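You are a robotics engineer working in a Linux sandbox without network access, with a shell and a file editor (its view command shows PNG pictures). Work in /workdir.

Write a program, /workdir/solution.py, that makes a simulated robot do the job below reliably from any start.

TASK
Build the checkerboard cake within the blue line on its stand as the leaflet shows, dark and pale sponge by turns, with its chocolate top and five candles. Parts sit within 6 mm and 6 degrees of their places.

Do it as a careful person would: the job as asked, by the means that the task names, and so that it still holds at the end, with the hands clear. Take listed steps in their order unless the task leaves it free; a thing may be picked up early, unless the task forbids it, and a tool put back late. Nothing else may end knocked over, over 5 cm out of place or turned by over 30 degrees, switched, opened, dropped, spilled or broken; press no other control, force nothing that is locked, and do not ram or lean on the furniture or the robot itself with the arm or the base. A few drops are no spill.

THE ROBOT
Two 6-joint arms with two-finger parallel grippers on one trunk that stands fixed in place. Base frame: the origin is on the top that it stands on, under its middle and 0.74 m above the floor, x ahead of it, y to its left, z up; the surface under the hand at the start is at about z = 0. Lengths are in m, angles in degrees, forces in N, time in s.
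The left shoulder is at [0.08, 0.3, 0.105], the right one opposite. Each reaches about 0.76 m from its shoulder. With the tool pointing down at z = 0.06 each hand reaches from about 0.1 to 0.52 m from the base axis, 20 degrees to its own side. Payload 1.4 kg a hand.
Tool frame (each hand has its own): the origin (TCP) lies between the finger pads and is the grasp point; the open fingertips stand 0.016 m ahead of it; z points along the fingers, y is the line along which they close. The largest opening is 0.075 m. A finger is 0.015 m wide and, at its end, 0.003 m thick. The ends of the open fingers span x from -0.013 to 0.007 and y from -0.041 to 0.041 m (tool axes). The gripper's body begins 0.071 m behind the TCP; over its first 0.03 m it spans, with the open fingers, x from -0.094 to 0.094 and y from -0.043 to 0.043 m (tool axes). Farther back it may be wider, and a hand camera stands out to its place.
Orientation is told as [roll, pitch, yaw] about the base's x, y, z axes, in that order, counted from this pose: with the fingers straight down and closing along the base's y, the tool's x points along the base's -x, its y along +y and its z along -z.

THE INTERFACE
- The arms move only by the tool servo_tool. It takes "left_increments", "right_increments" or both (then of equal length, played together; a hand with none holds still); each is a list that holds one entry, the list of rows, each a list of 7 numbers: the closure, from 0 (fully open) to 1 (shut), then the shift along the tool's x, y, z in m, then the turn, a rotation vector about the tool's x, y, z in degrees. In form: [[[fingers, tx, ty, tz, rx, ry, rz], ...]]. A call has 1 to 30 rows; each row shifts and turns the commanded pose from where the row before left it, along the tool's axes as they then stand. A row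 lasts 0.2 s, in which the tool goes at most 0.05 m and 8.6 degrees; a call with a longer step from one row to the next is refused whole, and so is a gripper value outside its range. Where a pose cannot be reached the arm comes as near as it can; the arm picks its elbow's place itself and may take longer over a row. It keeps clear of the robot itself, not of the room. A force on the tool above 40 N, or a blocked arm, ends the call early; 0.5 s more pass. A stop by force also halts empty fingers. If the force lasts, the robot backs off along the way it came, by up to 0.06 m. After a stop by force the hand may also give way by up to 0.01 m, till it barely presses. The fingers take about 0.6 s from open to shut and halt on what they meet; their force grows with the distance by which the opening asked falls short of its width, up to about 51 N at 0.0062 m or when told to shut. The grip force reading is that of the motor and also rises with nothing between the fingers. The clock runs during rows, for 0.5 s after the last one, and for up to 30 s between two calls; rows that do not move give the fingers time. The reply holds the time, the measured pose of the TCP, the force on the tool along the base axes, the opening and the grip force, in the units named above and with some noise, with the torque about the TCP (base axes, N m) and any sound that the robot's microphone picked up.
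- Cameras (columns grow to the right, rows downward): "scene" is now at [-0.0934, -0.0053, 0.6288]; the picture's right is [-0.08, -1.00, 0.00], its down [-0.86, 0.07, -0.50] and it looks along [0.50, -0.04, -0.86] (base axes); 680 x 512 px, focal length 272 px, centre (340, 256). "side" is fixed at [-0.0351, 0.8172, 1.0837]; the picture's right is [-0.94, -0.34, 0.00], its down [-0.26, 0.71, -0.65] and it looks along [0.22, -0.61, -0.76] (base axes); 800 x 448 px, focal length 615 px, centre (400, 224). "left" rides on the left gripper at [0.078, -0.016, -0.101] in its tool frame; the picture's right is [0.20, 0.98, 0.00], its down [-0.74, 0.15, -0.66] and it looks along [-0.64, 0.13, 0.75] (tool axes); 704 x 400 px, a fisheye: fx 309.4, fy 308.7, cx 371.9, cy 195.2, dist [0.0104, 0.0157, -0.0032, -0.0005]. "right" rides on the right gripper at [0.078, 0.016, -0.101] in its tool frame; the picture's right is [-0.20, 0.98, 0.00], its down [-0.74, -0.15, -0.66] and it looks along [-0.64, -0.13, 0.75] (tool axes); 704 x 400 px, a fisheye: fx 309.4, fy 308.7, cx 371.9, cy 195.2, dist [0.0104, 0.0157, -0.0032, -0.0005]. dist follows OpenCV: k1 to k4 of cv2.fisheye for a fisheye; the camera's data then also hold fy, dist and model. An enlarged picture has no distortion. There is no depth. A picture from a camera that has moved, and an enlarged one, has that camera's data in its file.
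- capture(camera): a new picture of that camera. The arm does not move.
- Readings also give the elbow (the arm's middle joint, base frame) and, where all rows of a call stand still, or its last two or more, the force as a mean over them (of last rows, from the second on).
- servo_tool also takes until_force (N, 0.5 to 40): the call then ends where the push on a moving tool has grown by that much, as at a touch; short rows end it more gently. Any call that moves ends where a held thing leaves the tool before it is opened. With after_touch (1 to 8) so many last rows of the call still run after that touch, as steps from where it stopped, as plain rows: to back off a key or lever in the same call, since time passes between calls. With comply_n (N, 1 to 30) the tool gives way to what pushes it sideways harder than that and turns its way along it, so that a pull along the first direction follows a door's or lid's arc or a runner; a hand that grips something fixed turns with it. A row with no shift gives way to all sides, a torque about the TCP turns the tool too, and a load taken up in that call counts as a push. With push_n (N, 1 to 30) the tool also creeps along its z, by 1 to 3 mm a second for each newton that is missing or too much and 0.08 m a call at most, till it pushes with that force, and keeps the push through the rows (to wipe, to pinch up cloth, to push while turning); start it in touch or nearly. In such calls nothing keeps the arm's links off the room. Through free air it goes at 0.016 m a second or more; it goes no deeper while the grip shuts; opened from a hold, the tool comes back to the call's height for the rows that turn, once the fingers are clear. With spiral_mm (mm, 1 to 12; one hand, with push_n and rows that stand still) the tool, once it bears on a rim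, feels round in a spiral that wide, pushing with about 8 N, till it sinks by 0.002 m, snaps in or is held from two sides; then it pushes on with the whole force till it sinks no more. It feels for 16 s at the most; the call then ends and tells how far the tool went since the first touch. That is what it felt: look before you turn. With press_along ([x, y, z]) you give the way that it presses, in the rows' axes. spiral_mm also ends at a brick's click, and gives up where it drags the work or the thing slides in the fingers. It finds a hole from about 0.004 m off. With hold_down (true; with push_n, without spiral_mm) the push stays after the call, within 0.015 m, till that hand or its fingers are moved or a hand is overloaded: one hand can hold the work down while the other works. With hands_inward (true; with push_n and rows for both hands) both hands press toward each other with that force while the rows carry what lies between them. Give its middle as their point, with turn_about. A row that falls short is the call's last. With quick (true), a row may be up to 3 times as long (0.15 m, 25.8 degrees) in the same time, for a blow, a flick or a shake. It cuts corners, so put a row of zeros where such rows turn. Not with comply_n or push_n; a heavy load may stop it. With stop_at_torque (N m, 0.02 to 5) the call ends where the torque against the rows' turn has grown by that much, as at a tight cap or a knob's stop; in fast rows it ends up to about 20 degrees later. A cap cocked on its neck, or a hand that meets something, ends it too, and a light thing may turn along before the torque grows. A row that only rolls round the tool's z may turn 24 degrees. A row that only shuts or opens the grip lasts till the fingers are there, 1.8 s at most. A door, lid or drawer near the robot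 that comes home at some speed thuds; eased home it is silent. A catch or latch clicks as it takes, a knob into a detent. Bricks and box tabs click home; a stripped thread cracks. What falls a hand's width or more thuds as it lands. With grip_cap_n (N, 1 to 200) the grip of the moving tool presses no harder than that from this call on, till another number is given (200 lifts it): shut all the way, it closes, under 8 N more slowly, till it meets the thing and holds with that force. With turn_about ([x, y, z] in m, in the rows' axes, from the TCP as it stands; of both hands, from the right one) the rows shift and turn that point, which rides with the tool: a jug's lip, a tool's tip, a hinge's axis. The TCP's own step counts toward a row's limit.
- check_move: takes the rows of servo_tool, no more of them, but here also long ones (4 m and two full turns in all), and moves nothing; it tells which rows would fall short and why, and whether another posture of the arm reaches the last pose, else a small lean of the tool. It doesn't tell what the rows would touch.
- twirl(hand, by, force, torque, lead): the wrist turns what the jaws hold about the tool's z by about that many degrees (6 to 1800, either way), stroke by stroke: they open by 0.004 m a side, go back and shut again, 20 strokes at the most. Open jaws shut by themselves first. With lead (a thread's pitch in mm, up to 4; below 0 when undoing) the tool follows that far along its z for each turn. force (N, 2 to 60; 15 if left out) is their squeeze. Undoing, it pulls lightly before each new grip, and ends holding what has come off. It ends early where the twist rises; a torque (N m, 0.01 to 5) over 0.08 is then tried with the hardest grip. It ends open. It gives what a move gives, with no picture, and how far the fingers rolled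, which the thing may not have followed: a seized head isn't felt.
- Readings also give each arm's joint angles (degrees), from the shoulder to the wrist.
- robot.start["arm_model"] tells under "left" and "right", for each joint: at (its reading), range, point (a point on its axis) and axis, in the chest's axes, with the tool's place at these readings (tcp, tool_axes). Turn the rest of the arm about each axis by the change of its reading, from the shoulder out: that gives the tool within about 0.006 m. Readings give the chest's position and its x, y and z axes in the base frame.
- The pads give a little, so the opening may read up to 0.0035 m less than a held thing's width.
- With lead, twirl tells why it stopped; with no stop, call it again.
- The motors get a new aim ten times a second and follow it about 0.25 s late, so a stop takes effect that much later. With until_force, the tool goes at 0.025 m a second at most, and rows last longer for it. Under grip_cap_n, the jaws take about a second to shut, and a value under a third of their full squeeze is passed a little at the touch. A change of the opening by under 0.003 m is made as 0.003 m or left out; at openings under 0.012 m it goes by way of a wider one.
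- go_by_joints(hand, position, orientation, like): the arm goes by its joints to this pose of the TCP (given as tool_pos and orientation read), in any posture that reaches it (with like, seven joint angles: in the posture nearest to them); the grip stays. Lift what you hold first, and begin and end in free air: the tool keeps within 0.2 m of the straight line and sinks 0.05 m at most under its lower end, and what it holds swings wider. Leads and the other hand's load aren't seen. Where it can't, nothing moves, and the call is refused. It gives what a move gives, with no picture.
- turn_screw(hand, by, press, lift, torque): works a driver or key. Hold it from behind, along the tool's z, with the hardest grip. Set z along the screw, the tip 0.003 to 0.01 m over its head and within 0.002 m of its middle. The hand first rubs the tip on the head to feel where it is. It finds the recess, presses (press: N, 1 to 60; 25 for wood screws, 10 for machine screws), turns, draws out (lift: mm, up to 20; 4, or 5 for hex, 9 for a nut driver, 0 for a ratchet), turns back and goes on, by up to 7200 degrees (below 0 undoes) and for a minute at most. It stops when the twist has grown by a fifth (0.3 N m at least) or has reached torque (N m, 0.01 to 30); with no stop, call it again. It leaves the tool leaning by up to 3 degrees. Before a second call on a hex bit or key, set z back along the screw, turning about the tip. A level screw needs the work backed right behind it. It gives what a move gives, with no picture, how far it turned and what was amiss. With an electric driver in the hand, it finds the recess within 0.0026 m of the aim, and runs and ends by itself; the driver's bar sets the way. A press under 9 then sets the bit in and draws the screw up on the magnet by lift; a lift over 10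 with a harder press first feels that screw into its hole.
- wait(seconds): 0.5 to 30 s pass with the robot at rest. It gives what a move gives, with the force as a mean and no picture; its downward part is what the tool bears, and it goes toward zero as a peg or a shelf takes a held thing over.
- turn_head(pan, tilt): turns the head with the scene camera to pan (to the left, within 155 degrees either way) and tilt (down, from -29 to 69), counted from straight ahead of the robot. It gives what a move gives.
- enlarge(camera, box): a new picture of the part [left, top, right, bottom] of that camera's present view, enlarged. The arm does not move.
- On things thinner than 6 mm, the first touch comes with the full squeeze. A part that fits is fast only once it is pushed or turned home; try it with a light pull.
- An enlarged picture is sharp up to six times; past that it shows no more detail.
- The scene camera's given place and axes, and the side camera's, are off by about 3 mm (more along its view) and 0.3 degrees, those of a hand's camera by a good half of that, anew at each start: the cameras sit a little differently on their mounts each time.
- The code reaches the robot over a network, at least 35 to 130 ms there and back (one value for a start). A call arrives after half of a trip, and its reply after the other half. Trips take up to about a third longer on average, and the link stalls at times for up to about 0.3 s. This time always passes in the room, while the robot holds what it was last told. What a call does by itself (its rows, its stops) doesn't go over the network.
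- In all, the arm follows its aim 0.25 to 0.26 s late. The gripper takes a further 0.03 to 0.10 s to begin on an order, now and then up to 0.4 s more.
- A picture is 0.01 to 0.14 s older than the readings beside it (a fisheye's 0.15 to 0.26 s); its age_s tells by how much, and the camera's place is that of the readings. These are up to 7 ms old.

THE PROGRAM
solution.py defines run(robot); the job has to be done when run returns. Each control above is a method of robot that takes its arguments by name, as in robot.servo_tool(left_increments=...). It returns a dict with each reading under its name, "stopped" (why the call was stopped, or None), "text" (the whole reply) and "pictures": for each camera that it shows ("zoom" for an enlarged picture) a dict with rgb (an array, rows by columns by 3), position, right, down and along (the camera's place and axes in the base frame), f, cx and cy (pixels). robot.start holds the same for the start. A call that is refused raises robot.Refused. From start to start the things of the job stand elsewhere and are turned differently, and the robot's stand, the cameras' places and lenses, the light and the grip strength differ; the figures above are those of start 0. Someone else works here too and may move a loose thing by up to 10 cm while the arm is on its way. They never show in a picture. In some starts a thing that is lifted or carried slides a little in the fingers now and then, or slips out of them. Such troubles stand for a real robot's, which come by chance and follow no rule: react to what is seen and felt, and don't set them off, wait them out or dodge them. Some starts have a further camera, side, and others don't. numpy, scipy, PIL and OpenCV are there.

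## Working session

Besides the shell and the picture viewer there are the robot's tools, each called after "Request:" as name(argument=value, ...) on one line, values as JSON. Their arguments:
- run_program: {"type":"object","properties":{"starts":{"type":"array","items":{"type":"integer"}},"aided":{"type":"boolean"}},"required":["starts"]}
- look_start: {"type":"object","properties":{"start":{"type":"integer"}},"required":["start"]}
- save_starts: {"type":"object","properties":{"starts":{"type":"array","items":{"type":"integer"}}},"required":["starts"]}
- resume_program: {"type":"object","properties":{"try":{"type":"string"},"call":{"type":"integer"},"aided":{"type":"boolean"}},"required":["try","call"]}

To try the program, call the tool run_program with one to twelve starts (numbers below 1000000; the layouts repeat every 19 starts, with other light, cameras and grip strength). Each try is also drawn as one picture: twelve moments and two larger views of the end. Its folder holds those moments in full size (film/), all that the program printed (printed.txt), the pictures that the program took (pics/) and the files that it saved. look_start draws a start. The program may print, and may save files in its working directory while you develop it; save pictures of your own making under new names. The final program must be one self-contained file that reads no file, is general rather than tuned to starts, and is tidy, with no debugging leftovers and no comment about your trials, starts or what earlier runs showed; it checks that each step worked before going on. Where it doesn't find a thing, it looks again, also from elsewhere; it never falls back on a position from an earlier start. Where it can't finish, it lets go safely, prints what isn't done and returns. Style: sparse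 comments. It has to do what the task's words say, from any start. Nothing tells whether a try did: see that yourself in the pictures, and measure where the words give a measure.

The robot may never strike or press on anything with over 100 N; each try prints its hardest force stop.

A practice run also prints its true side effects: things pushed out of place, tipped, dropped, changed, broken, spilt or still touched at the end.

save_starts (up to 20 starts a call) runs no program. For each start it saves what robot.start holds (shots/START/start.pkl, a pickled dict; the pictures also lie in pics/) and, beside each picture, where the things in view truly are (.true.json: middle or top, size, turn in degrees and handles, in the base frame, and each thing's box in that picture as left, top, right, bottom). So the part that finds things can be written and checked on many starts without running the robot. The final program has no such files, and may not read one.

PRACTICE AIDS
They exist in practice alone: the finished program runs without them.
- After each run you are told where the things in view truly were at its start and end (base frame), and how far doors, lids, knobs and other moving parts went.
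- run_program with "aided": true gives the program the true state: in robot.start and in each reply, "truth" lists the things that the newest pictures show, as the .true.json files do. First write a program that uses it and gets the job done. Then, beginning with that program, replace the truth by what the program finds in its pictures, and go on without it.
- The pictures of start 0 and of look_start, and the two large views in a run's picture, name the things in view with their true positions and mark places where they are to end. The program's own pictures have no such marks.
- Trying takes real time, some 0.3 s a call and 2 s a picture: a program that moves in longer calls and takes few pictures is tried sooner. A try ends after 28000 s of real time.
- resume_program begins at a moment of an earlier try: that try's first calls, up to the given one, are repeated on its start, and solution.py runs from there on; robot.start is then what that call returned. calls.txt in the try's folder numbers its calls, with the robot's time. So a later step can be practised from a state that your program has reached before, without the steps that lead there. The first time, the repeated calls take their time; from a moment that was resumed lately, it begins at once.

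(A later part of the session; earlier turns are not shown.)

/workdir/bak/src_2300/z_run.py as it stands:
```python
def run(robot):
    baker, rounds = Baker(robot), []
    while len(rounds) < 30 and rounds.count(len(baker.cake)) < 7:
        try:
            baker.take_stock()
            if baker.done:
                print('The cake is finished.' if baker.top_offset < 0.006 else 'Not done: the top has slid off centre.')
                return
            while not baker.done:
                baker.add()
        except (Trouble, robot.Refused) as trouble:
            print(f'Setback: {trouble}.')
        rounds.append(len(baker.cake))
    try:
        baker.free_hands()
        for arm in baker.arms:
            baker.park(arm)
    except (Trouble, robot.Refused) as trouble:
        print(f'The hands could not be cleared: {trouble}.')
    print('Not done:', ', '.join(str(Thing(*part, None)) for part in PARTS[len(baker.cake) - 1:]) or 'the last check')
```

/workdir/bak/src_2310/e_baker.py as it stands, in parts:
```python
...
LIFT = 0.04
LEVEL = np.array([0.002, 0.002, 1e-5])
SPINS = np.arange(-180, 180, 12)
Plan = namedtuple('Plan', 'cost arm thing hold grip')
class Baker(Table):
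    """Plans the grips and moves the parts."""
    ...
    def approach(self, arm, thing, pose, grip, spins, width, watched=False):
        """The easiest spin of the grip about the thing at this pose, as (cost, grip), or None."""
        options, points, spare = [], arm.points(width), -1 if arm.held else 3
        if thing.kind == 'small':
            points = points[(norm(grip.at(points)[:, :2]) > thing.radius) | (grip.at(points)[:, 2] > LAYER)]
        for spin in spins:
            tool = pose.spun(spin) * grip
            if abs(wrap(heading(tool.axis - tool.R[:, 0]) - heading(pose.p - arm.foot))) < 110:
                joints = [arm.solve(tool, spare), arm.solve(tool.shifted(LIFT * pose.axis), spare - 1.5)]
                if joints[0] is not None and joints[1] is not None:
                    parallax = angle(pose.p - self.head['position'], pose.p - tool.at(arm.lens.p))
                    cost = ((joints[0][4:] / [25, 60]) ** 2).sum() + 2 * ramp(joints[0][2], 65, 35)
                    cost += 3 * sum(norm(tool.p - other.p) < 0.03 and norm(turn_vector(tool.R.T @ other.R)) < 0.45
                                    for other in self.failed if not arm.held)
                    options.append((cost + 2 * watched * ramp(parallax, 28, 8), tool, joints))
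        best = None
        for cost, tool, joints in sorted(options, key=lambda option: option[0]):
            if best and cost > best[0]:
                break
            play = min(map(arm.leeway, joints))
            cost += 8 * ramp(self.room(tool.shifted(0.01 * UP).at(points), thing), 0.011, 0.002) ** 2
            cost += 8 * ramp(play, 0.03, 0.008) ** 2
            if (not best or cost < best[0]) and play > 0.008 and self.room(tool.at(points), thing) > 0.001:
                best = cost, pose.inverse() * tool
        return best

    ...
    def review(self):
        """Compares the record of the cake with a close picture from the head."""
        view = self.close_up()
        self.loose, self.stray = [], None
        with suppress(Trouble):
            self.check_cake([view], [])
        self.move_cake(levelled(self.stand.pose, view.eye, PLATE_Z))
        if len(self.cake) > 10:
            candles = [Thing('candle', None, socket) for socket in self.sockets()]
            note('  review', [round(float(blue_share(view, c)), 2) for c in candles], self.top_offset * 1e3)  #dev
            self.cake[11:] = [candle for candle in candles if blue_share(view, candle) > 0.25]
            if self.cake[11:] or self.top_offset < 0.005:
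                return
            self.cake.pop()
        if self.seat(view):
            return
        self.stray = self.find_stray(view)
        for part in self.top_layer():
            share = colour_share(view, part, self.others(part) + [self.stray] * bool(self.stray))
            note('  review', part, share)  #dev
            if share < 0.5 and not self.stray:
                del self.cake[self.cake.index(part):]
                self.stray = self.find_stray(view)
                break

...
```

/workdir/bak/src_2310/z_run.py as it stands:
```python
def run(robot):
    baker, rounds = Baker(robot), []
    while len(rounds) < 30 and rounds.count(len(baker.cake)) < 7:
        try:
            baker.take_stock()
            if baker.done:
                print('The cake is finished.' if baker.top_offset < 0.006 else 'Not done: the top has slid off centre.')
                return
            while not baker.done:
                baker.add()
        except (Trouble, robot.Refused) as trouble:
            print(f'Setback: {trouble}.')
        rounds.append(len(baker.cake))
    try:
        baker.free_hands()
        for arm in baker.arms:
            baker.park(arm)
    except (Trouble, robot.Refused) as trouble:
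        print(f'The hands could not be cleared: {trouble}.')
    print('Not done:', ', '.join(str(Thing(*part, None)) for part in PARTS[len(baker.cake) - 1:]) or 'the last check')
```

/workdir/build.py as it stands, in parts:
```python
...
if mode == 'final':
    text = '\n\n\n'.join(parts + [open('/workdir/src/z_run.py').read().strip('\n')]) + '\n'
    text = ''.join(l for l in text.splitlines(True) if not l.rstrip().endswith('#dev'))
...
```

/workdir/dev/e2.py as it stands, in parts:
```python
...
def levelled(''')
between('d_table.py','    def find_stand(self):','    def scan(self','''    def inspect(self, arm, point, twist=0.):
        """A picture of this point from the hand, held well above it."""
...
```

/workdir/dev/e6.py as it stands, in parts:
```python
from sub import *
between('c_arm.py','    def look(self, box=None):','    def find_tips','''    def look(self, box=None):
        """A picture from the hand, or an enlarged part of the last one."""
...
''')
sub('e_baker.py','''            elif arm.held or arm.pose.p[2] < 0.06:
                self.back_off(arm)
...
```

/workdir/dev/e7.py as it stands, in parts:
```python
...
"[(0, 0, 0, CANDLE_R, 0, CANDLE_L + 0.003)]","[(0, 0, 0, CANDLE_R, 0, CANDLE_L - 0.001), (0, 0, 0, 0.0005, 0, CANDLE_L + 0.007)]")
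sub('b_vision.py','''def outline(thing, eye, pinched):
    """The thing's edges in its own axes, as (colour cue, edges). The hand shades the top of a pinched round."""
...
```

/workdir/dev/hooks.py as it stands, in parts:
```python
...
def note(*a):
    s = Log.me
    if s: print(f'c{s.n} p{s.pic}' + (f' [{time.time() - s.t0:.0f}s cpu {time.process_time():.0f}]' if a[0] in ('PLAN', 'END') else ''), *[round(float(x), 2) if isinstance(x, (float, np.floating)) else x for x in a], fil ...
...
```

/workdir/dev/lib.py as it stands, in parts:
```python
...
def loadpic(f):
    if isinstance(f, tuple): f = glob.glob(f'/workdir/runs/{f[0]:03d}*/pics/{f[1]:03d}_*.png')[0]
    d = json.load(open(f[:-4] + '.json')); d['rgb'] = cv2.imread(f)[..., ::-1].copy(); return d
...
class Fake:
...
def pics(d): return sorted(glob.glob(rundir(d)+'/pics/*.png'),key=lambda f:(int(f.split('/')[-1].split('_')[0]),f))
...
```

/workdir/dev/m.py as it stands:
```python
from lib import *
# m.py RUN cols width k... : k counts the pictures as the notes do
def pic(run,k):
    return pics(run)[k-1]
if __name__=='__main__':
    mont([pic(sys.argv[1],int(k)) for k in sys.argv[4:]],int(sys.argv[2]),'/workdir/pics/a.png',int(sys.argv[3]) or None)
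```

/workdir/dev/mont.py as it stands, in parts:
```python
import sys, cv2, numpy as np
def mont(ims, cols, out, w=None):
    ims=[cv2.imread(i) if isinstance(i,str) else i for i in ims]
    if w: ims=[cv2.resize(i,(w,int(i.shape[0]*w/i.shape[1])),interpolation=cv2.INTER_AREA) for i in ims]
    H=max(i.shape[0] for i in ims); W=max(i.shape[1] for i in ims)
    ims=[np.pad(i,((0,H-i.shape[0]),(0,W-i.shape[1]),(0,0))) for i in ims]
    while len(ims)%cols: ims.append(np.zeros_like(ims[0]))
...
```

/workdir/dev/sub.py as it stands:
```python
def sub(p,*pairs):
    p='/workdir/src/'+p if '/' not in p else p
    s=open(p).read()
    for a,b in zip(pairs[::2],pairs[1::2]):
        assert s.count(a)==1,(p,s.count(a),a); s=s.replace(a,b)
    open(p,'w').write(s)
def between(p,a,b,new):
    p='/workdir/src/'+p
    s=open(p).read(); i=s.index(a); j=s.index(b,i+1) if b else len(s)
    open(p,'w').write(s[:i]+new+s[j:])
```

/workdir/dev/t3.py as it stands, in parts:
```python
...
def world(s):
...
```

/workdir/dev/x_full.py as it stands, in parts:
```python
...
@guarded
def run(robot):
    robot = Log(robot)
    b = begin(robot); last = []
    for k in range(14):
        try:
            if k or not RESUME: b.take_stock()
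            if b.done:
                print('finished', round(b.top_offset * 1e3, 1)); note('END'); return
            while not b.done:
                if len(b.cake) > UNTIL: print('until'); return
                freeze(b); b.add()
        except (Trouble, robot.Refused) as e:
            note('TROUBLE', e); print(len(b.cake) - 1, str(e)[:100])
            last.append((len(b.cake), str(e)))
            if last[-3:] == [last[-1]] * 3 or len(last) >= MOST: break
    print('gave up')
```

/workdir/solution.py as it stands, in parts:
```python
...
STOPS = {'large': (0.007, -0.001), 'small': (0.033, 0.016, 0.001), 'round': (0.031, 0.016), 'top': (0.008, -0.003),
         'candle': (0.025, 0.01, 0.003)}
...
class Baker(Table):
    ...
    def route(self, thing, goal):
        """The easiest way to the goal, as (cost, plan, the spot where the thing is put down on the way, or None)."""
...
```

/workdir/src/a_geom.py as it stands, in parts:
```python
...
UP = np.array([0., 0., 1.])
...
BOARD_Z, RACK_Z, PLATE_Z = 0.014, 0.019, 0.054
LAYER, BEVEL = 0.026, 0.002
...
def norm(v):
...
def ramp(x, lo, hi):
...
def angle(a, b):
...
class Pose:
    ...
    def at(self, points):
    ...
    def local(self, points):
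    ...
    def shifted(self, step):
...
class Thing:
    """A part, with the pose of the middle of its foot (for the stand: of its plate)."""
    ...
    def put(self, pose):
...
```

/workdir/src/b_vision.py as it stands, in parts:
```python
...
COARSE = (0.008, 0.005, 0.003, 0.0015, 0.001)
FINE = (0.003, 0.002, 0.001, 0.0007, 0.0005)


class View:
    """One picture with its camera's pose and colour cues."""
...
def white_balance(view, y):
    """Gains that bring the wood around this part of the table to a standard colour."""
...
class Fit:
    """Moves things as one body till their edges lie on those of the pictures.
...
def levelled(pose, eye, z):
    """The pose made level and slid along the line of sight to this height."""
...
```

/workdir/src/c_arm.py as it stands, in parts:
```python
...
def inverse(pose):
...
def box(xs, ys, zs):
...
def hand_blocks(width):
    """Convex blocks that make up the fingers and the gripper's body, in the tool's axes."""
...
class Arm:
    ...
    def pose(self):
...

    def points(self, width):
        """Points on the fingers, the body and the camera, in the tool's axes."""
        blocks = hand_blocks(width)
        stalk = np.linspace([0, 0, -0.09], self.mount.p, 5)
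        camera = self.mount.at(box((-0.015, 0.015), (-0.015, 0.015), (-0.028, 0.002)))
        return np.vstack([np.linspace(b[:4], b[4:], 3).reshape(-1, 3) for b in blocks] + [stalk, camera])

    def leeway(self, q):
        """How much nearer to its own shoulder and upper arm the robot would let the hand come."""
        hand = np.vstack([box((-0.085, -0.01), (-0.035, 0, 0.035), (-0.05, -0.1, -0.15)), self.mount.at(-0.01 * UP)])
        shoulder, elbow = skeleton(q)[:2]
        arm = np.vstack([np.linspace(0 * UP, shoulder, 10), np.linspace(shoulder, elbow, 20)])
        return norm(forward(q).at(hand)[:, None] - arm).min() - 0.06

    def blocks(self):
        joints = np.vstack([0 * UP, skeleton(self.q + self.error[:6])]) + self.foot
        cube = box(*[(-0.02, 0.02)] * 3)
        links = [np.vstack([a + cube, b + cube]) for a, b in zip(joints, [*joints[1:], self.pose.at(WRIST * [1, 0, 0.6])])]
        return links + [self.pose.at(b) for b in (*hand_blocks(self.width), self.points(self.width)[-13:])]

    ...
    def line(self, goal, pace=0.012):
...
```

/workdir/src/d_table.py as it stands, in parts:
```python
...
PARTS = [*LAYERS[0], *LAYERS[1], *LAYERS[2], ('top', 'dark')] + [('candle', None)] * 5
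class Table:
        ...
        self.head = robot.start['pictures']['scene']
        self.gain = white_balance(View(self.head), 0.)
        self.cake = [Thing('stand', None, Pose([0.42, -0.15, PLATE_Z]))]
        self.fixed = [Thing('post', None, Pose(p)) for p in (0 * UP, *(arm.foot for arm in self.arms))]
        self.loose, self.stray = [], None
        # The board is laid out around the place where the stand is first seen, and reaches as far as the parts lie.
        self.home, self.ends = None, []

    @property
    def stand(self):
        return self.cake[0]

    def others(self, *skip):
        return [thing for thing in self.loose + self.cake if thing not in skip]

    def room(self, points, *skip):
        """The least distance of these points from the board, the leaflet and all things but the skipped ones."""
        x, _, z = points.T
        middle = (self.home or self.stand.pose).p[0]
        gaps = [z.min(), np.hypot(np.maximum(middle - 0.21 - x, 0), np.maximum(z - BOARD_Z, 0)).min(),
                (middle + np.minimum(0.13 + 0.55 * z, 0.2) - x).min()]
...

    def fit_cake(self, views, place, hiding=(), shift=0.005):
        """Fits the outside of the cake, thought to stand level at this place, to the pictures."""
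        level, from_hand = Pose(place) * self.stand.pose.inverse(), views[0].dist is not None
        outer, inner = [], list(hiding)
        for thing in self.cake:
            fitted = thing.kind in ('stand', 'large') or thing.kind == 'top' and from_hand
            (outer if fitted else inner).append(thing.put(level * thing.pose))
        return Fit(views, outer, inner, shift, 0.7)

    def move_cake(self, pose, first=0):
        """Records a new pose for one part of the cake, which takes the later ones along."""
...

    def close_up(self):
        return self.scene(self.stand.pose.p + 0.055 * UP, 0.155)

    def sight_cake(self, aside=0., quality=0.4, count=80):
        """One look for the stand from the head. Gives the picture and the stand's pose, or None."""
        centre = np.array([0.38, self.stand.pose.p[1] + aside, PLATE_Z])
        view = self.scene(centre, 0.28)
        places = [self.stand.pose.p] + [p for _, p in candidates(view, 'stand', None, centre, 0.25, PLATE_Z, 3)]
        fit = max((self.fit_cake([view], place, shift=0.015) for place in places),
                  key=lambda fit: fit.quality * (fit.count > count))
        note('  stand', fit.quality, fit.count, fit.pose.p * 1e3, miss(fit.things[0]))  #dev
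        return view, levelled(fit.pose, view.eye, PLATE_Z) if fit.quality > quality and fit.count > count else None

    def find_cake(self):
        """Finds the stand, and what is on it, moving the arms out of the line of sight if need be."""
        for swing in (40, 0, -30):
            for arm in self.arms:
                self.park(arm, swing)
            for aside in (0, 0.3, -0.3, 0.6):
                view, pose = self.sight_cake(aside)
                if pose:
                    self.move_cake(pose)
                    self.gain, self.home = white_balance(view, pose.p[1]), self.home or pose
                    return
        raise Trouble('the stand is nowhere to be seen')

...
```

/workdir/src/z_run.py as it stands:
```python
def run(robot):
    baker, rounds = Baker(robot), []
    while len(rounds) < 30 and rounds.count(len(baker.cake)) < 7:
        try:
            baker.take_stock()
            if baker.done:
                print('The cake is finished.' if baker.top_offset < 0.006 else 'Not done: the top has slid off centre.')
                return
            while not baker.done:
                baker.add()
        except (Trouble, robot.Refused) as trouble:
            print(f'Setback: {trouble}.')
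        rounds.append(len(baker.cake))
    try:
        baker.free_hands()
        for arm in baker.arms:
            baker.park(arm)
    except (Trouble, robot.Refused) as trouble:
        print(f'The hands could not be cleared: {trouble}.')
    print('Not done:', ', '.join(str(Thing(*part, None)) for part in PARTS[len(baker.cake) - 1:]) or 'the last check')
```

View /workdir/pics/a.png

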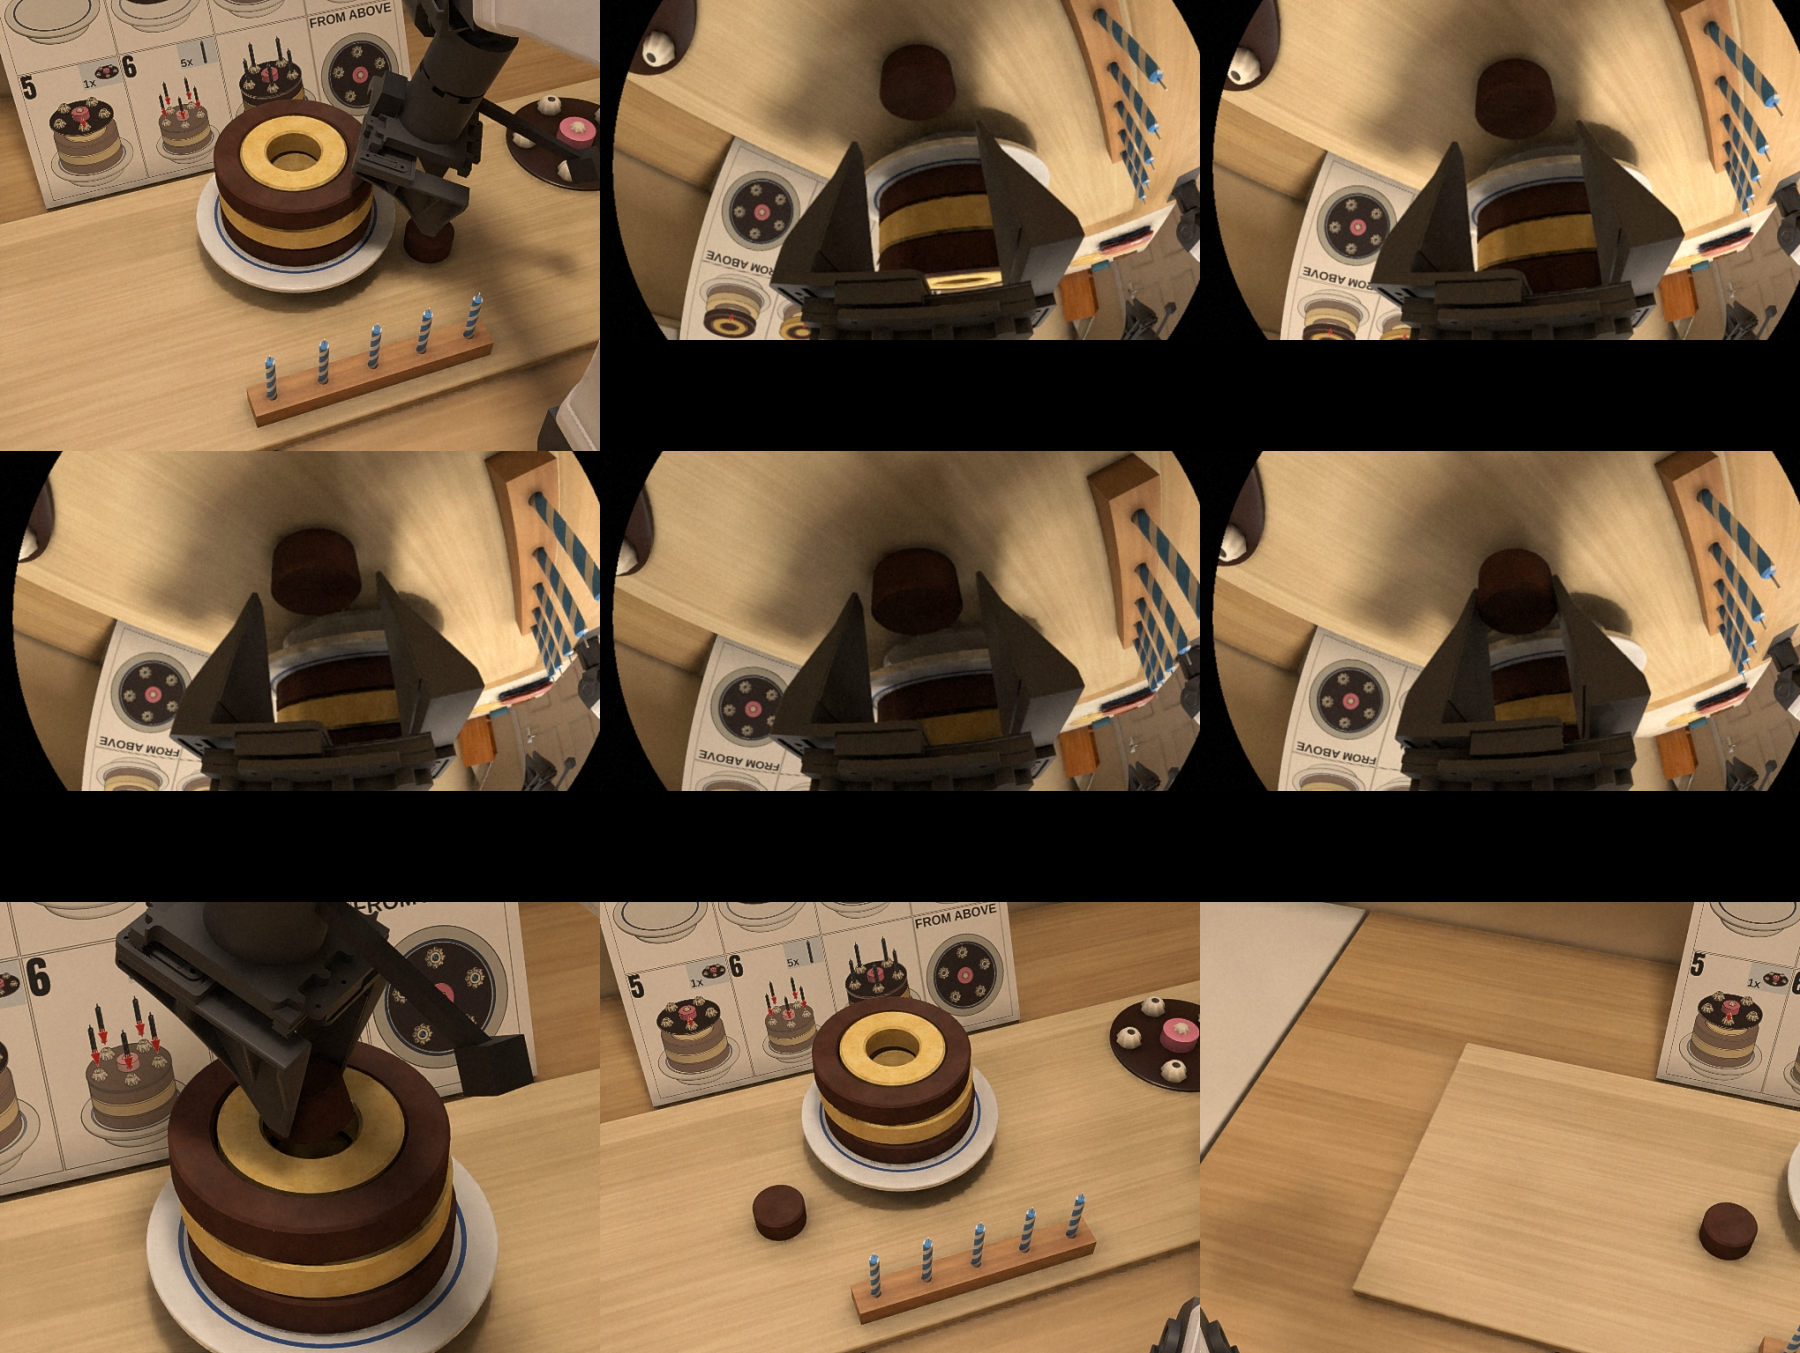

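```bash
cd /workdir/dev; cat t3.py; cat > t80.py <<'EOF'
from lib import *
P=pics('044_start103')
def cake():
    c=[Thing('stand',None,Pose([.415,-.19,PLATE_Z]))]
    for i,(k,t) in enumerate(PARTS[:8]): c.append(Thing(k,t,Pose([.416,-.19,PLATE_Z+i//3*LAYER])))
    return c
for k in (127,135,140,144):
    pic=loadpic(P[k-1]); v=View(pic); g=white_balance(v,-.19); v=View(pic,g)
    c=cake(); out=[]
    for n in (3,1,0):
        outer=[t for t in c if t.kind in('stand','large')][:n+1]; inner=[t for t in c if t not in outer]
        f=Fit([v],outer,inner,.015,.7); out+=[n,round(f.quality,2),int(f.count),levelled(f.pose,v.eye,PLATE_Z).p[:2]*1e3,'|']
    print(k,*out)
    m=levelled(f.pose,v.eye,PLATE_Z)*c[0].pose.inverse()
    for t in c: t.pose=m*t.pose
    for t in c:
        if t.kind=='large':
            f=Fit([v],[t],[o for o in c if o is not t],np.array([.005,.005,1e-5]),.01); print('    ',round(f.quality,2),int(f.count),(f.pose.p-c[0].pose.p)*1e3)
EOF
python3 t80.py
```

```text
from lib import *
import time
def world(s):
    b=Baker(Fake(s)); b.cake=[]
    for t in truth(s):
        k,tone=NAMES[t['name']]; p=np.r_[t['centre'][:2],t['centre'][2]-{'stand': -.02, 'top': .012, 'candle': .035}.get(k, .013)]
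        (b.cake if k=='stand' else b.loose).append(Thing(k,tone,Pose(p,turn(np.array([0,-np.radians(t['tilt']),0])))))
    b.home=b.stand.pose; b.ends=sorted(t.pose.p[1] for t in b.others()); b.fixed+=[Thing("holder",None,t.pose) for t in b.loose if t.kind=="candle"]
    return b
if __name__=='__main__':
  for s in map(int,sys.argv[1:]):
    b=world(s); out=[]; t0=time.time()
    while len(b.cake)<16 and len(out)<20:
        kind,tone=PARTS[len(b.cake)-1]
        g=b.goal(); goal=g.shifted(max(STOPS[kind][-1],0)*UP)
        cost,plan,spot=min((b.route(t,goal) for t in b.loose if (t.kind,t.tone)==(kind,tone)),key=lambda r:r[0]); thing=plan.thing
        if plan.arm: plan.arm.sightings=[1]; out.append('%s%s%.1f/%.0f%s'%(kind[0],plan.arm.side[0].upper(),cost,angle(plan.grip.axis,-UP),' RELAY'*bool(spot)+'w'*(plan.hold==WALL)))
        else: out.append(kind+' NONE')
        if spot: thing.pose=spot; continue
        b.loose.remove(thing); b.cake.append(thing.put(g))
        if kind=='top': b.holes=np.argsort(-norm(g.at(HOLES)-b.arms[0].foot))
    print(s,' '.join(out),'%.0fs'%(time.time()-t0),flush=True)
127 3 0.64 209 [ 412.75 -195.99] | 1 0.76 100 [ 412.65 -195.99] | 0 0.8 59 [ 412.65 -195.77] |
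     0.79 43 [ 0.51 -0.83 -0.  ]
     0.79 44 [-0.2 -0.8 26. ]
     0.63 94 [-0.17  0.3  52.  ]
135 3 0.28 88 [ 414.5  -195.27] | 1 0.85 114 [ 413.23 -195.57] | 0 0.95 72 [ 413.3  -195.64] |
     0.85 47 [ 2.05  0.4  -0.  ]
     0.81 43 [ 5.38  2.35 26.  ]
     0.55 75 [ 6.04  6.44 52.  ]
140 3 0.32 113 [ 415.36 -194.29] | 1 0.95 127 [ 412.94 -195.44] | 0 0.95 72 [ 412.85 -195.51] |
     0.84 46 [ 2.27  0.31 -0.  ]
     0.77 41 [ 5.44  2.33 26.  ]
     0.64 86 [ 6.06  6.27 52.  ]
144 3 0.32 112 [ 415.96 -194.58] | 1 0.93 125 [ 413.12 -195.49] | 0 0.93 70 [ 413.   -195.56] |
     0.85 46 [ 2.24  0.32 -0.  ]
     0.79 42 [ 5.46  2.36 26.  ]
     0.57 77 [ 6.22  6.2  52.  ]
```

```bash
cd /workdir/dev; python3 t3.py 0 2 3 5 8 9 > /tmp/before.txt & 
cat > t81.py <<'EOF'
from t3 import *
# clearance of the planned picks, measured with a dense hand, for parts moved at random
def dense(arm,width):
    out=[]
    for b in hand_blocks(width):
        for lay in np.linspace(b[:4],b[4:],4):
            out.append(np.linspace(np.linspace(lay[0],lay[1],7),np.linspace(lay[2],lay[3],7),7).reshape(-1,3))
    P=np.vstack(out+[arm.points(width)[-13:]]); return P[P[:,2]<-.02]
rng=np.random.default_rng(int(sys.argv[1])); res=[]
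for it in range(int(sys.argv[2])):
    s=rng.integers(19); b=world(s); n=rng.choice([2,4,5,6,7,8,8,8,9])
    for a in b.arms: a.sightings=[1]
    for i in range(n):
        kind,tone=PARTS[i]; c=[t for t in b.loose if (t.kind,t.tone)==(kind,tone)]; t=c[rng.integers(len(c))]
        g=b.goal(); b.loose.remove(t); b.cake.append(t.put(g))
    kind,tone=PARTS[n]; t=[t for t in b.loose if (t.kind,t.tone)==(kind,tone)][0]
    for _ in range(200):
        a=rng.uniform(0,7); p=t.pose.p+rng.uniform(.03,.1)*np.array([np.cos(a),np.sin(a),0])
        if all(norm((p-o.pose.p)[:2])>t.radius+o.radius+.003 for o in b.others(t)+b.fixed) and b.home.p[0]-.2+t.radius<p[0]<b.home.p[0]+.115-t.radius and (_>100 or norm((p-b.stand.pose.p)[:2])<.125+t.radius): break
    else: continue
    t.pose=Pose(np.r_[p[:2],BOARD_Z])
    goal=b.goal().shifted(max(STOPS[kind][-1],0)*UP)
    cost,plan,spot=b.route(t,goal)
    if plan.arm:
        P=(t.pose*plan.grip).at(dense(plan.arm,max(plan.hold.ready,plan.hold.width)))
        gap=min(o.gap(P).min() for o in b.others(t))
        print(it,s,n,kind,'%.1f'%cost,'gap %.0f'%(gap*1e3),'lean %.0f'%angle(plan.grip.axis,-UP),'relay'*bool(spot),flush=True)
    else: print(it,s,n,kind,'NONE',(p-b.stand.pose.p)*1e3,flush=True)
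EOF
nproc; for k in 1 2 3; do python3 t81.py $k 30 > /tmp/mc_old$k.txt & done; wait; cat /tmp/before.txt; cat /tmp/mc_old*.txt | awk '$5=="NONE" || $7<8'; cat /tmp/mc_old*.txt | wc -l
```

```text
2
0 lL2.1/24 sR1.0/12 rR0.2/16 lL1.6/24 sR0.6/16 rR0.4/20 lL2.0/28 sR0.3/20 rR0.7/20 tR1.2/24 cR3.2/36 cR3.2/36 cR1.4/28 cR1.4/28 cR0.8/24 11s
2 lR1.1/12 sR0.0/12 rR0.2/12 lR0.1/16 sR0.0/12 rR0.2/12 lR2.7/28 sR0.0/12 rR0.3/16 tR0.6/20 cR1.5/28 cR1.8/28 cR2.3/28 cR1.2/24 cR1.5/24 9s
3 lL1.9/24 sR1.0/12 rR0.2/16 lL1.4/24 sR0.1/16 rR0.4/20 lL1.7/28 sR0.4/20 rR0.9/24 tR1.1/24 cR3.4/36 cR3.3/36 cR1.4/28 cR1.3/28 cR1.0/24 6s
5 lR1.0/12 sR0.0/12 rR0.2/12 lR0.0/12 sR0.0/12 rR0.1/12 lR1.6/28 sR0.0/12 rR0.2/16 tR0.8/20 cR1.9/28 cR2.0/28 cR2.2/24 cR1.4/24 cR1.7/24 5s
8 lR1.2/16 sR0.0/12 rR0.1/12 lR0.6/20 sR0.3/8 rR0.1/12 lL4.0/12 RELAY lR0.0/12 sR0.2/12 rR0.6/20 tR0.5/20 cR1.9/28 cR1.4/28 cR1.7/28 cR1.3/24 cR1.5/24 14s
9 lR2.2/24 sR0.0/12 rR0.1/12 lR2.9/32 sR0.0/12 rR0.3/16 lL4.1/12 RELAY lR0.1/16 sR0.1/16 rR0.4/20 tR0.5/20 cR2.4/32 cR2.3/32 cR1.5/28 cR1.5/28 cR1.2/24 12s
3 17 8 round 2.3 gap 2 lean 16 
21 2 8 round 2.1 gap 6 lean 20 
24 7 8 round 1.4 gap 6 lean 20 
26 5 8 round 1.6 gap 6 lean 20 
27 15 8 round 6.9 gap 7 lean 12 relay
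0 15 5 round 2.8 gap 6 lean 12 
1 15 8 round 3.4 gap 6 lean 20 
4 4 8 round 2.5 gap 5 lean 24 
7 0 8 round 2.8 gap 5 lean 20 
10 7 8 round 3.7 gap 3 lean 24 
15 12 8 round 1.1 gap 7 lean 24 
20 5 5 round 0.6 gap 5 lean 12 
26 9 8 round 2.1 gap 6 lean 20 
2 13 8 round 3.7 gap 7 lean 24 
3 6 8 round 1.5 gap 2 lean 16 
6 14 5 round 0.7 gap 7 lean 12 
11 7 5 round 0.7 gap 5 lean 16 
17 5 8 round 1.6 gap 0 lean 16 
24 12 8 round 0.8 gap 6 lean 20 
27 7 8 round 1.6 gap 5 lean 20 
28 7 5 round 0.8 gap 6 lean 20 
85
```

```bash
cd /workdir/dev; cat > /tmp/ed101.py <<'EOF'
from sub import *
between('c_arm.py', "    def points(self, width):", "    def leeway(", '''    def stalk(self):
        """Points on the camera and its stalk, in the tool's axes."""
        camera = self.mount.at(box((-0.015, 0.015), (-0.015, 0.015), (-0.028, 0.002)))
        return np.vstack([np.linspace([0, 0, -0.09], self.mount.p, 5), camera])

    def points(self, width):
        """Points on the fingers, the body and the camera, in the tool's axes."""
        *fingers, body = hand_blocks(width)
        body = box(*map(np.linspace, body[0], body[-1], (5, 7, 2)))
        return np.vstack([np.linspace(b[:4], b[4:], 3).reshape(-1, 3) for b in fingers] + [body, self.stalk()])

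''')
sub('c_arm.py', "self.points(self.width)[-13:])]", "self.stalk())]")
sub('e_baker.py', """            play = min(map(arm.leeway, joints))
            cost += 8 * ramp(self.room(tool.shifted(0.01 * UP).at(points), thing), 0.011, 0.002) ** 2
            cost += 8 * ramp(play, 0.03, 0.008) ** 2
""", """            play = min(map(arm.leeway, joints))
            # The fingertips work just above a surface. The rest of the hand is known less well and keeps farther off.
            room = min(self.room(tool.at(tips) + 0.01 * UP, thing), self.room(tool.at(rest), thing) - 0.005)
            cost += (max(0.011 - room, 0) / 0.0032) ** 2 + 8 * ramp(play, 0.03, 0.008) ** 2
""", """        best = None
        for cost, tool, joints in sorted(""", """        best, tips, rest = None, points[points[:, 2] > -0.04], points[points[:, 2] <= -0.04]
        for cost, tool, joints in sorted(""")
EOF
PYTHONPATH=/workdir/dev python3 /tmp/ed101.py; sed -i 's/arm.points(width)\[-13:\]/arm.stalk()/; s/P\[P\[:,2\]<-.02\]/P[P[:,2]<-.04]/' t81.py; python3 t3.py 0 2 3 5 8 9 > /tmp/after.txt & for k in 1 2 3; do python3 t81.py $k 30 > /tmp/mc_new$k.txt & done; wait; cat /tmp/after.txt; cat /tmp/mc_new*.txt | awk '$5=="NONE" || $7<11'; cat /tmp/mc_new*.txt | wc -l;  cat /tmp/mc_old*.txt | grep -c relay; cat /tmp/mc_new*.txt | grep -c relay
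```

```text
0 lL2.1/24 sR1.0/12 rR0.2/16 lL1.6/24 sR0.6/16 rR0.4/20 lL2.0/28 sR0.3/20 rR0.7/20 tR1.2/24 cR3.2/36 cR3.2/36 cR1.4/28 cR1.4/28 cR0.8/24 14s
2 lR1.1/12 sR0.0/12 rR0.2/12 lR0.1/16 sR0.0/12 rR0.2/12 lR2.7/28 sR0.0/12 rR0.3/16 tR0.6/20 cR1.5/28 cR1.8/28 cR2.3/28 cR1.2/24 cR1.5/24 14s
3 lL1.9/24 sR1.0/12 rR0.2/16 lL1.4/24 sR0.1/16 rR0.4/20 lL1.7/28 sR0.4/20 rR0.9/24 tR1.1/24 cR3.4/36 cR3.3/36 cR1.4/28 cR1.3/28 cR1.0/24 8s
5 lR1.0/12 sR0.0/12 rR0.2/12 lR0.0/12 sR0.0/12 rR0.1/12 lR1.6/28 sR0.0/12 rR0.2/16 tR0.8/20 cR1.9/28 cR2.0/28 cR2.2/24 cR1.4/24 cR1.7/24 7s
8 lR1.2/16 sR0.0/12 rR0.1/12 lR0.6/20 sR0.3/8 rR0.1/12 lL4.0/12 RELAY lR0.0/12 sR0.2/12 rR1.8/16 tR0.5/20 cR1.9/28 cR1.4/28 cR1.7/28 cR1.3/24 cR1.5/24 17s
9 lR2.2/24 sR0.0/12 rR0.1/12 lR2.9/32 sR0.0/12 rR0.3/16 lL4.1/12 RELAY lR0.1/16 sR0.1/16 rR0.4/20 tR0.5/20 cR2.4/32 cR2.3/32 cR1.5/28 cR1.5/28 cR1.2/24 13s
27 15 8 round 9.3 gap 7 lean 12 relay
10 7 8 round 5.1 gap 10 lean 28 
11 7 5 round 1.2 gap 10 lean 20 
15 0 8 round 3.7 gap 10 lean 20 
85
2
3
```

```bash
cd /workdir/dev; cat > /tmp/ed102.py <<'EOF'
from sub import *
sub('d_table.py', """    def fit_cake(self, views, place, hiding=(), shift=0.005):
        \"\"\"Fits the outside of the cake, thought to stand level at this place, to the pictures.\"\"\"
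""", """    def fit_cake(self, views, place, hiding=(), shift=0.005, most=None):
        \"\"\"Fits the outside of the cake, or of its lowest parts, thought to stand level at this place, to the pictures.\"\"\"
""", """            (outer if fitted else inner).append(thing.put(level * thing.pose))
        return Fit(views, outer, inner, shift, 0.7)
""", """            (outer if fitted and len(outer) != most else inner).append(thing.put(level * thing.pose))
        return Fit(views, outer, inner, shift, 0.7)
""", """        fit = max((self.fit_cake([view], place, shift=0.015) for place in places),
""", """        fit = max((self.fit_cake([view], place, (), 0.015, most) for place in places for most in (None, 2)),
""", """                    self.move_cake(pose)
                    self.gain,""", """                    self.move_cake(pose)
                    self.follow_layers(view)
                    self.gain,""", """    def close_up(self):
""", """    def follow_layers(self, view):
        \"\"\"Records where the layers are if they have been pushed out of line.\"\"\"
        for ring in self.cake[1:10:3]:
            fit = Fit([view], [ring], self.others(ring), 2.5 * LEVEL, 0.01)
            note('  layer', fit.quality, fit.count, (fit.pose.p - ring.pose.p) * 1e3)  #dev
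            if fit.quality > 0.5 and fit.count > 30 and norm(fit.pose.p - ring.pose.p) > 0.0025:
                self.move_cake(fit.pose, self.cake.index(ring))

    def offset(self, part):
        return norm(self.stand.pose.local(part.pose.p)[:2])

    def close_up(self):
""")
sub('e_baker.py', "LEVEL = np.array([0.002, 0.002, 1e-5])\n", "", "self.top_offset * 1e3", "self.offset(self.cake[10]) * 1e3", "self.top_offset < 0.005", "self.offset(self.cake[10]) < 0.005", """    @property
    def top_offset(self):
        return norm(self.stand.pose.local(self.cake[10].pose.p)[:2])

""", "")
sub('b_vision.py', "FINE = (0.003, 0.002, 0.001, 0.0007, 0.0005)\n", "FINE = (0.003, 0.002, 0.001, 0.0007, 0.0005)\nLEVEL = np.array([0.002, 0.002, 1e-5])\n")
sub('z_run.py', """                print('The cake is finished.' if baker.top_offset < 0.006 else 'Not done: the top has slid off centre.')
""", """                astray = ', '.join(str(part) for part in baker.cake[1:11] if baker.offset(part) > 0.006)
                print(f'Not done, as they lie off centre: {astray}.' if astray else 'The cake is finished.')
""")
sub('/workdir/dev/x_full.py', "round(b.top_offset * 1e3, 1)", "[round(float(b.offset(t)) * 1e3, 1) for t in b.cake[1:11]]")
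EOF
PYTHONPATH=/workdir/dev python3 /tmp/ed102.py
cat > t82.py <<'EOF'
from lib import *
import time
P=pics('044_start103')
for k in (127,140,144):
    b=Baker(Fake(8)); b.cake=[Thing('stand',None,Pose([.417,-.19,PLATE_Z]))]
    for i,(kk,t) in enumerate(PARTS[:8]): b.cake.append(Thing(kk,t,Pose([.418,-.19,PLATE_Z+i//3*LAYER])))
    pic=loadpic(P[k-1]); v=View(pic); v=View(pic,white_balance(v,-.19)); b.scene=lambda *a:v; b.park=lambda *a:0
    t0=time.time(); b.find_cake(); print(k,b.stand.pose.p,[round(b.offset(t)*1e3,1) for t in b.cake], time.time()-t0)
    f=b.fit_cake([v],b.stand.pose.p); print(f.quality,f.count)
EOF
python3 t82.py; cd ../runs/044_start102; awk '/capture|enlarge/ {n++} /turn_head/ {printf "%d:p%d ", $1, n+5}' calls.txt
```

```text
127 [ 0.41 -0.2   0.05] [np.float64(0.0), np.float64(1.0), np.float64(1.0), np.float64(1.0), np.float64(1.0), np.float64(1.0), np.float64(1.0), np.float64(1.0), np.float64(1.0)] 0.39708852767944336
0.6728790445758082 215.99417330883443
140 [ 0.41 -0.2   0.05] [np.float64(0.0), np.float64(1.0), np.float64(1.0), np.float64(1.0), np.float64(5.8), np.float64(5.8), np.float64(5.8), np.float64(8.9), np.float64(8.9)] 0.3212718963623047
0.8476461248735858 263.6179448356852
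144 [ 0.41 -0.2   0.05] [np.float64(0.0), np.float64(1.0), np.float64(1.0), np.float64(1.0), np.float64(5.8), np.float64(5.8), np.float64(5.8), np.float64(8.9), np.float64(8.9)] 0.30449771881103516
0.8594475943846718 267.2882018536329
7:p7 9:p8 11:p9 13:p10 15:p11 18:p12 34:p19 52:p26 65:p31 99:p43 119:p50 132:p55 151:p62 162:p66 192:p77 209:p84 238:p95 256:p101 275:p108 284:p111 286:p112 288:p113 290:p114 292:p115 295:p116 299:p117 328:p127 348:p134 362:p139 372:p142 374:p143 376:p144 378:p145 380:p146 383:p147 400:p154 418:p159 437:p166 444:p169 451:p171 453:p172 455:p173 458:p174 482:p186 504:p196 528:p208 544:p216 564:p228 583:p236 606:p248 622:p256 644:p268 661:p276 663:p277 
```

```bash
cd /workdir/dev; python3 m.py 044_start102 4 420 108 109 110 112 139 140 141 143 165 166 167 168 169 170 171 172; sed -n '358,372p;432,452p' ../runs/044_start102/calls.txt | awk '{printf "%s:%s:%s ", $1,$2,substr($4,1,4)}'
```

```text
358:669.0:serv 359:671.8:serv 360:674.5:serv 361:674.6:capt 362:676.1:turn 363:676.1:enla 364:680.1:serv 365:680.2:capt 366:685.5:serv 367:685.6:capt 368:690.0:serv 369:691.6:serv 370:693.4:serv 371:699.8:serv 372:700.9:turn 432:805.0:serv 433:807.8:serv 434:810.6:serv 435:813.4:serv 436:813.5:capt 437:814.7:turn 438:814.8:enla 439:817.7:serv 440:820.5:serv 441:820.6:capt 442:824.1:serv 443:824.2:capt 444:825.4:turn 445:825.5:enla 446:827.2:serv 447:829.0:serv 448:831.2:serv 449:831.3:capt 450:835.4:serv 451:836.5:turn 452:836.5:enla 
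```

View /workdir/pics/a.png

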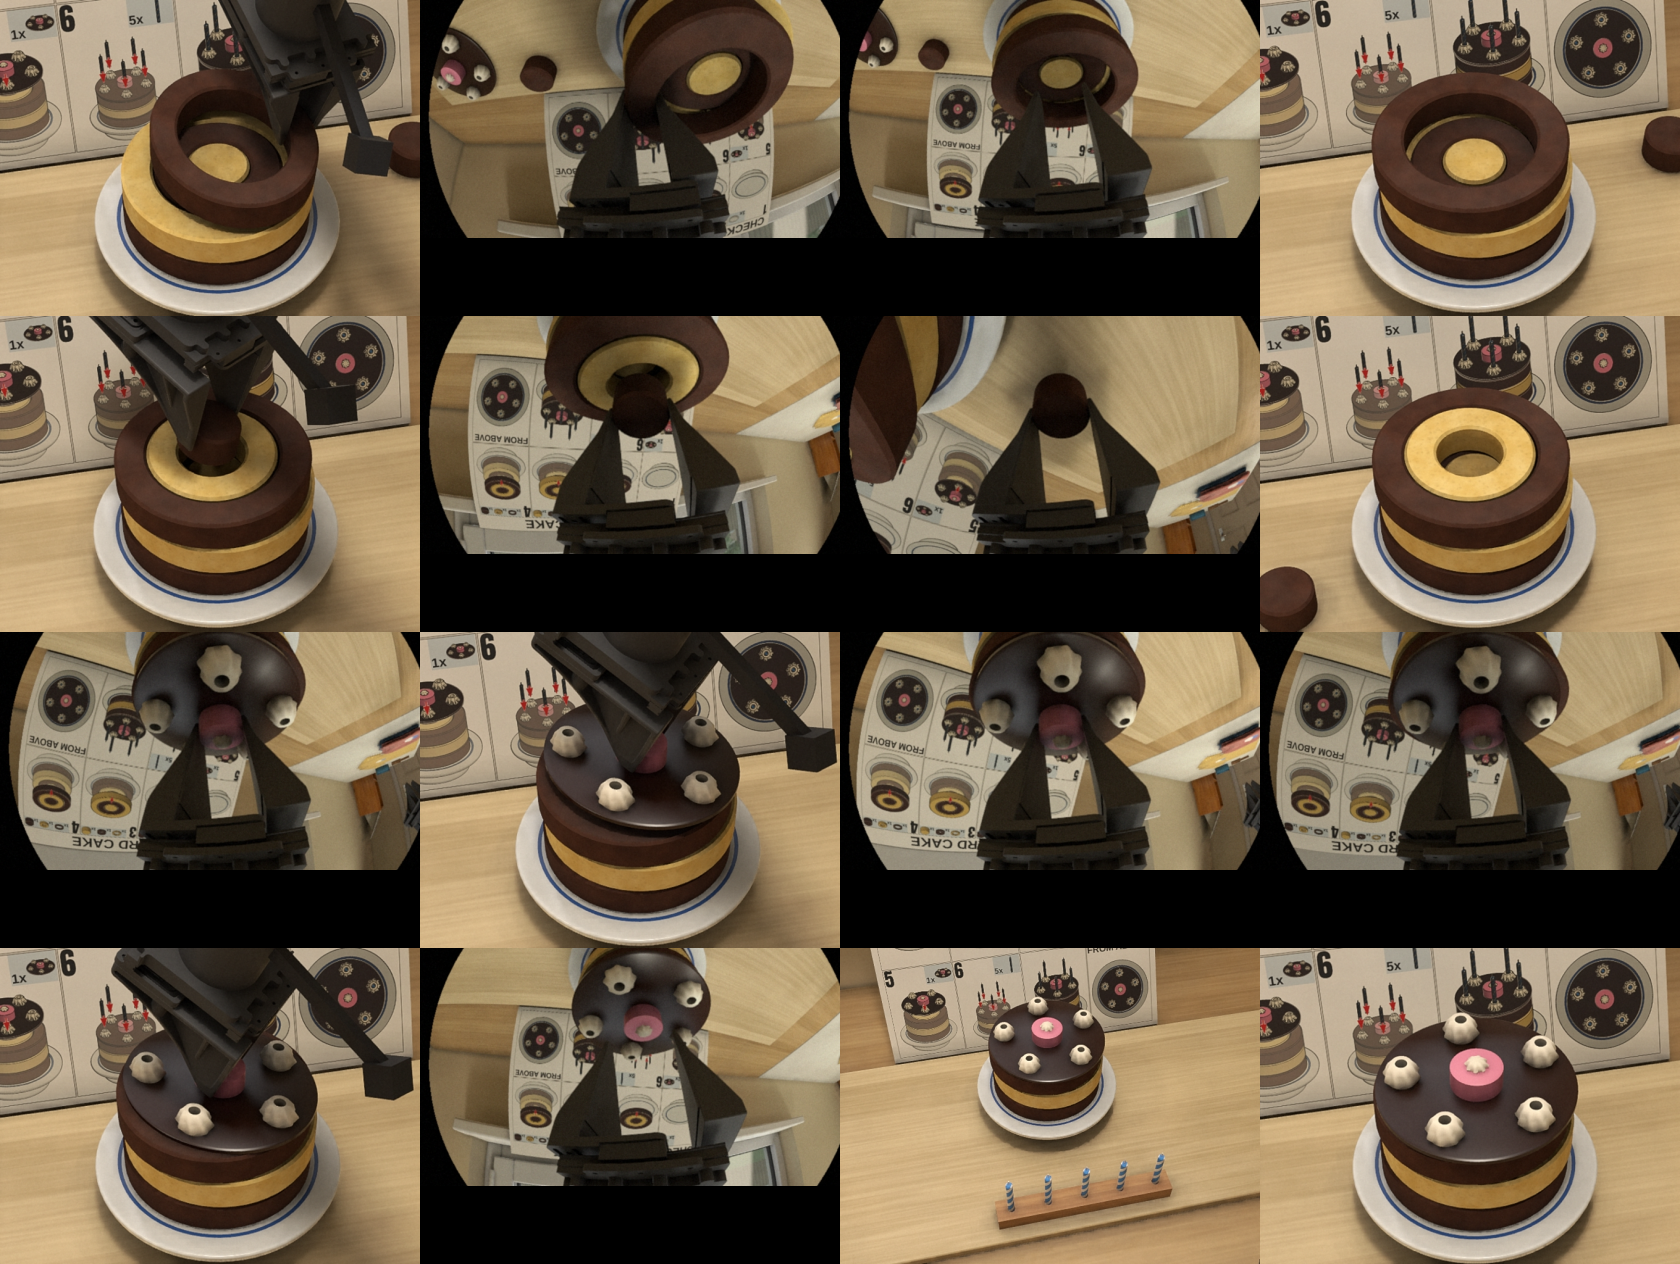

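```bash
cd /workdir; python3 build.py x_full; cp -r src bak/src_2350
```

```text
x_full 1643 lines
```

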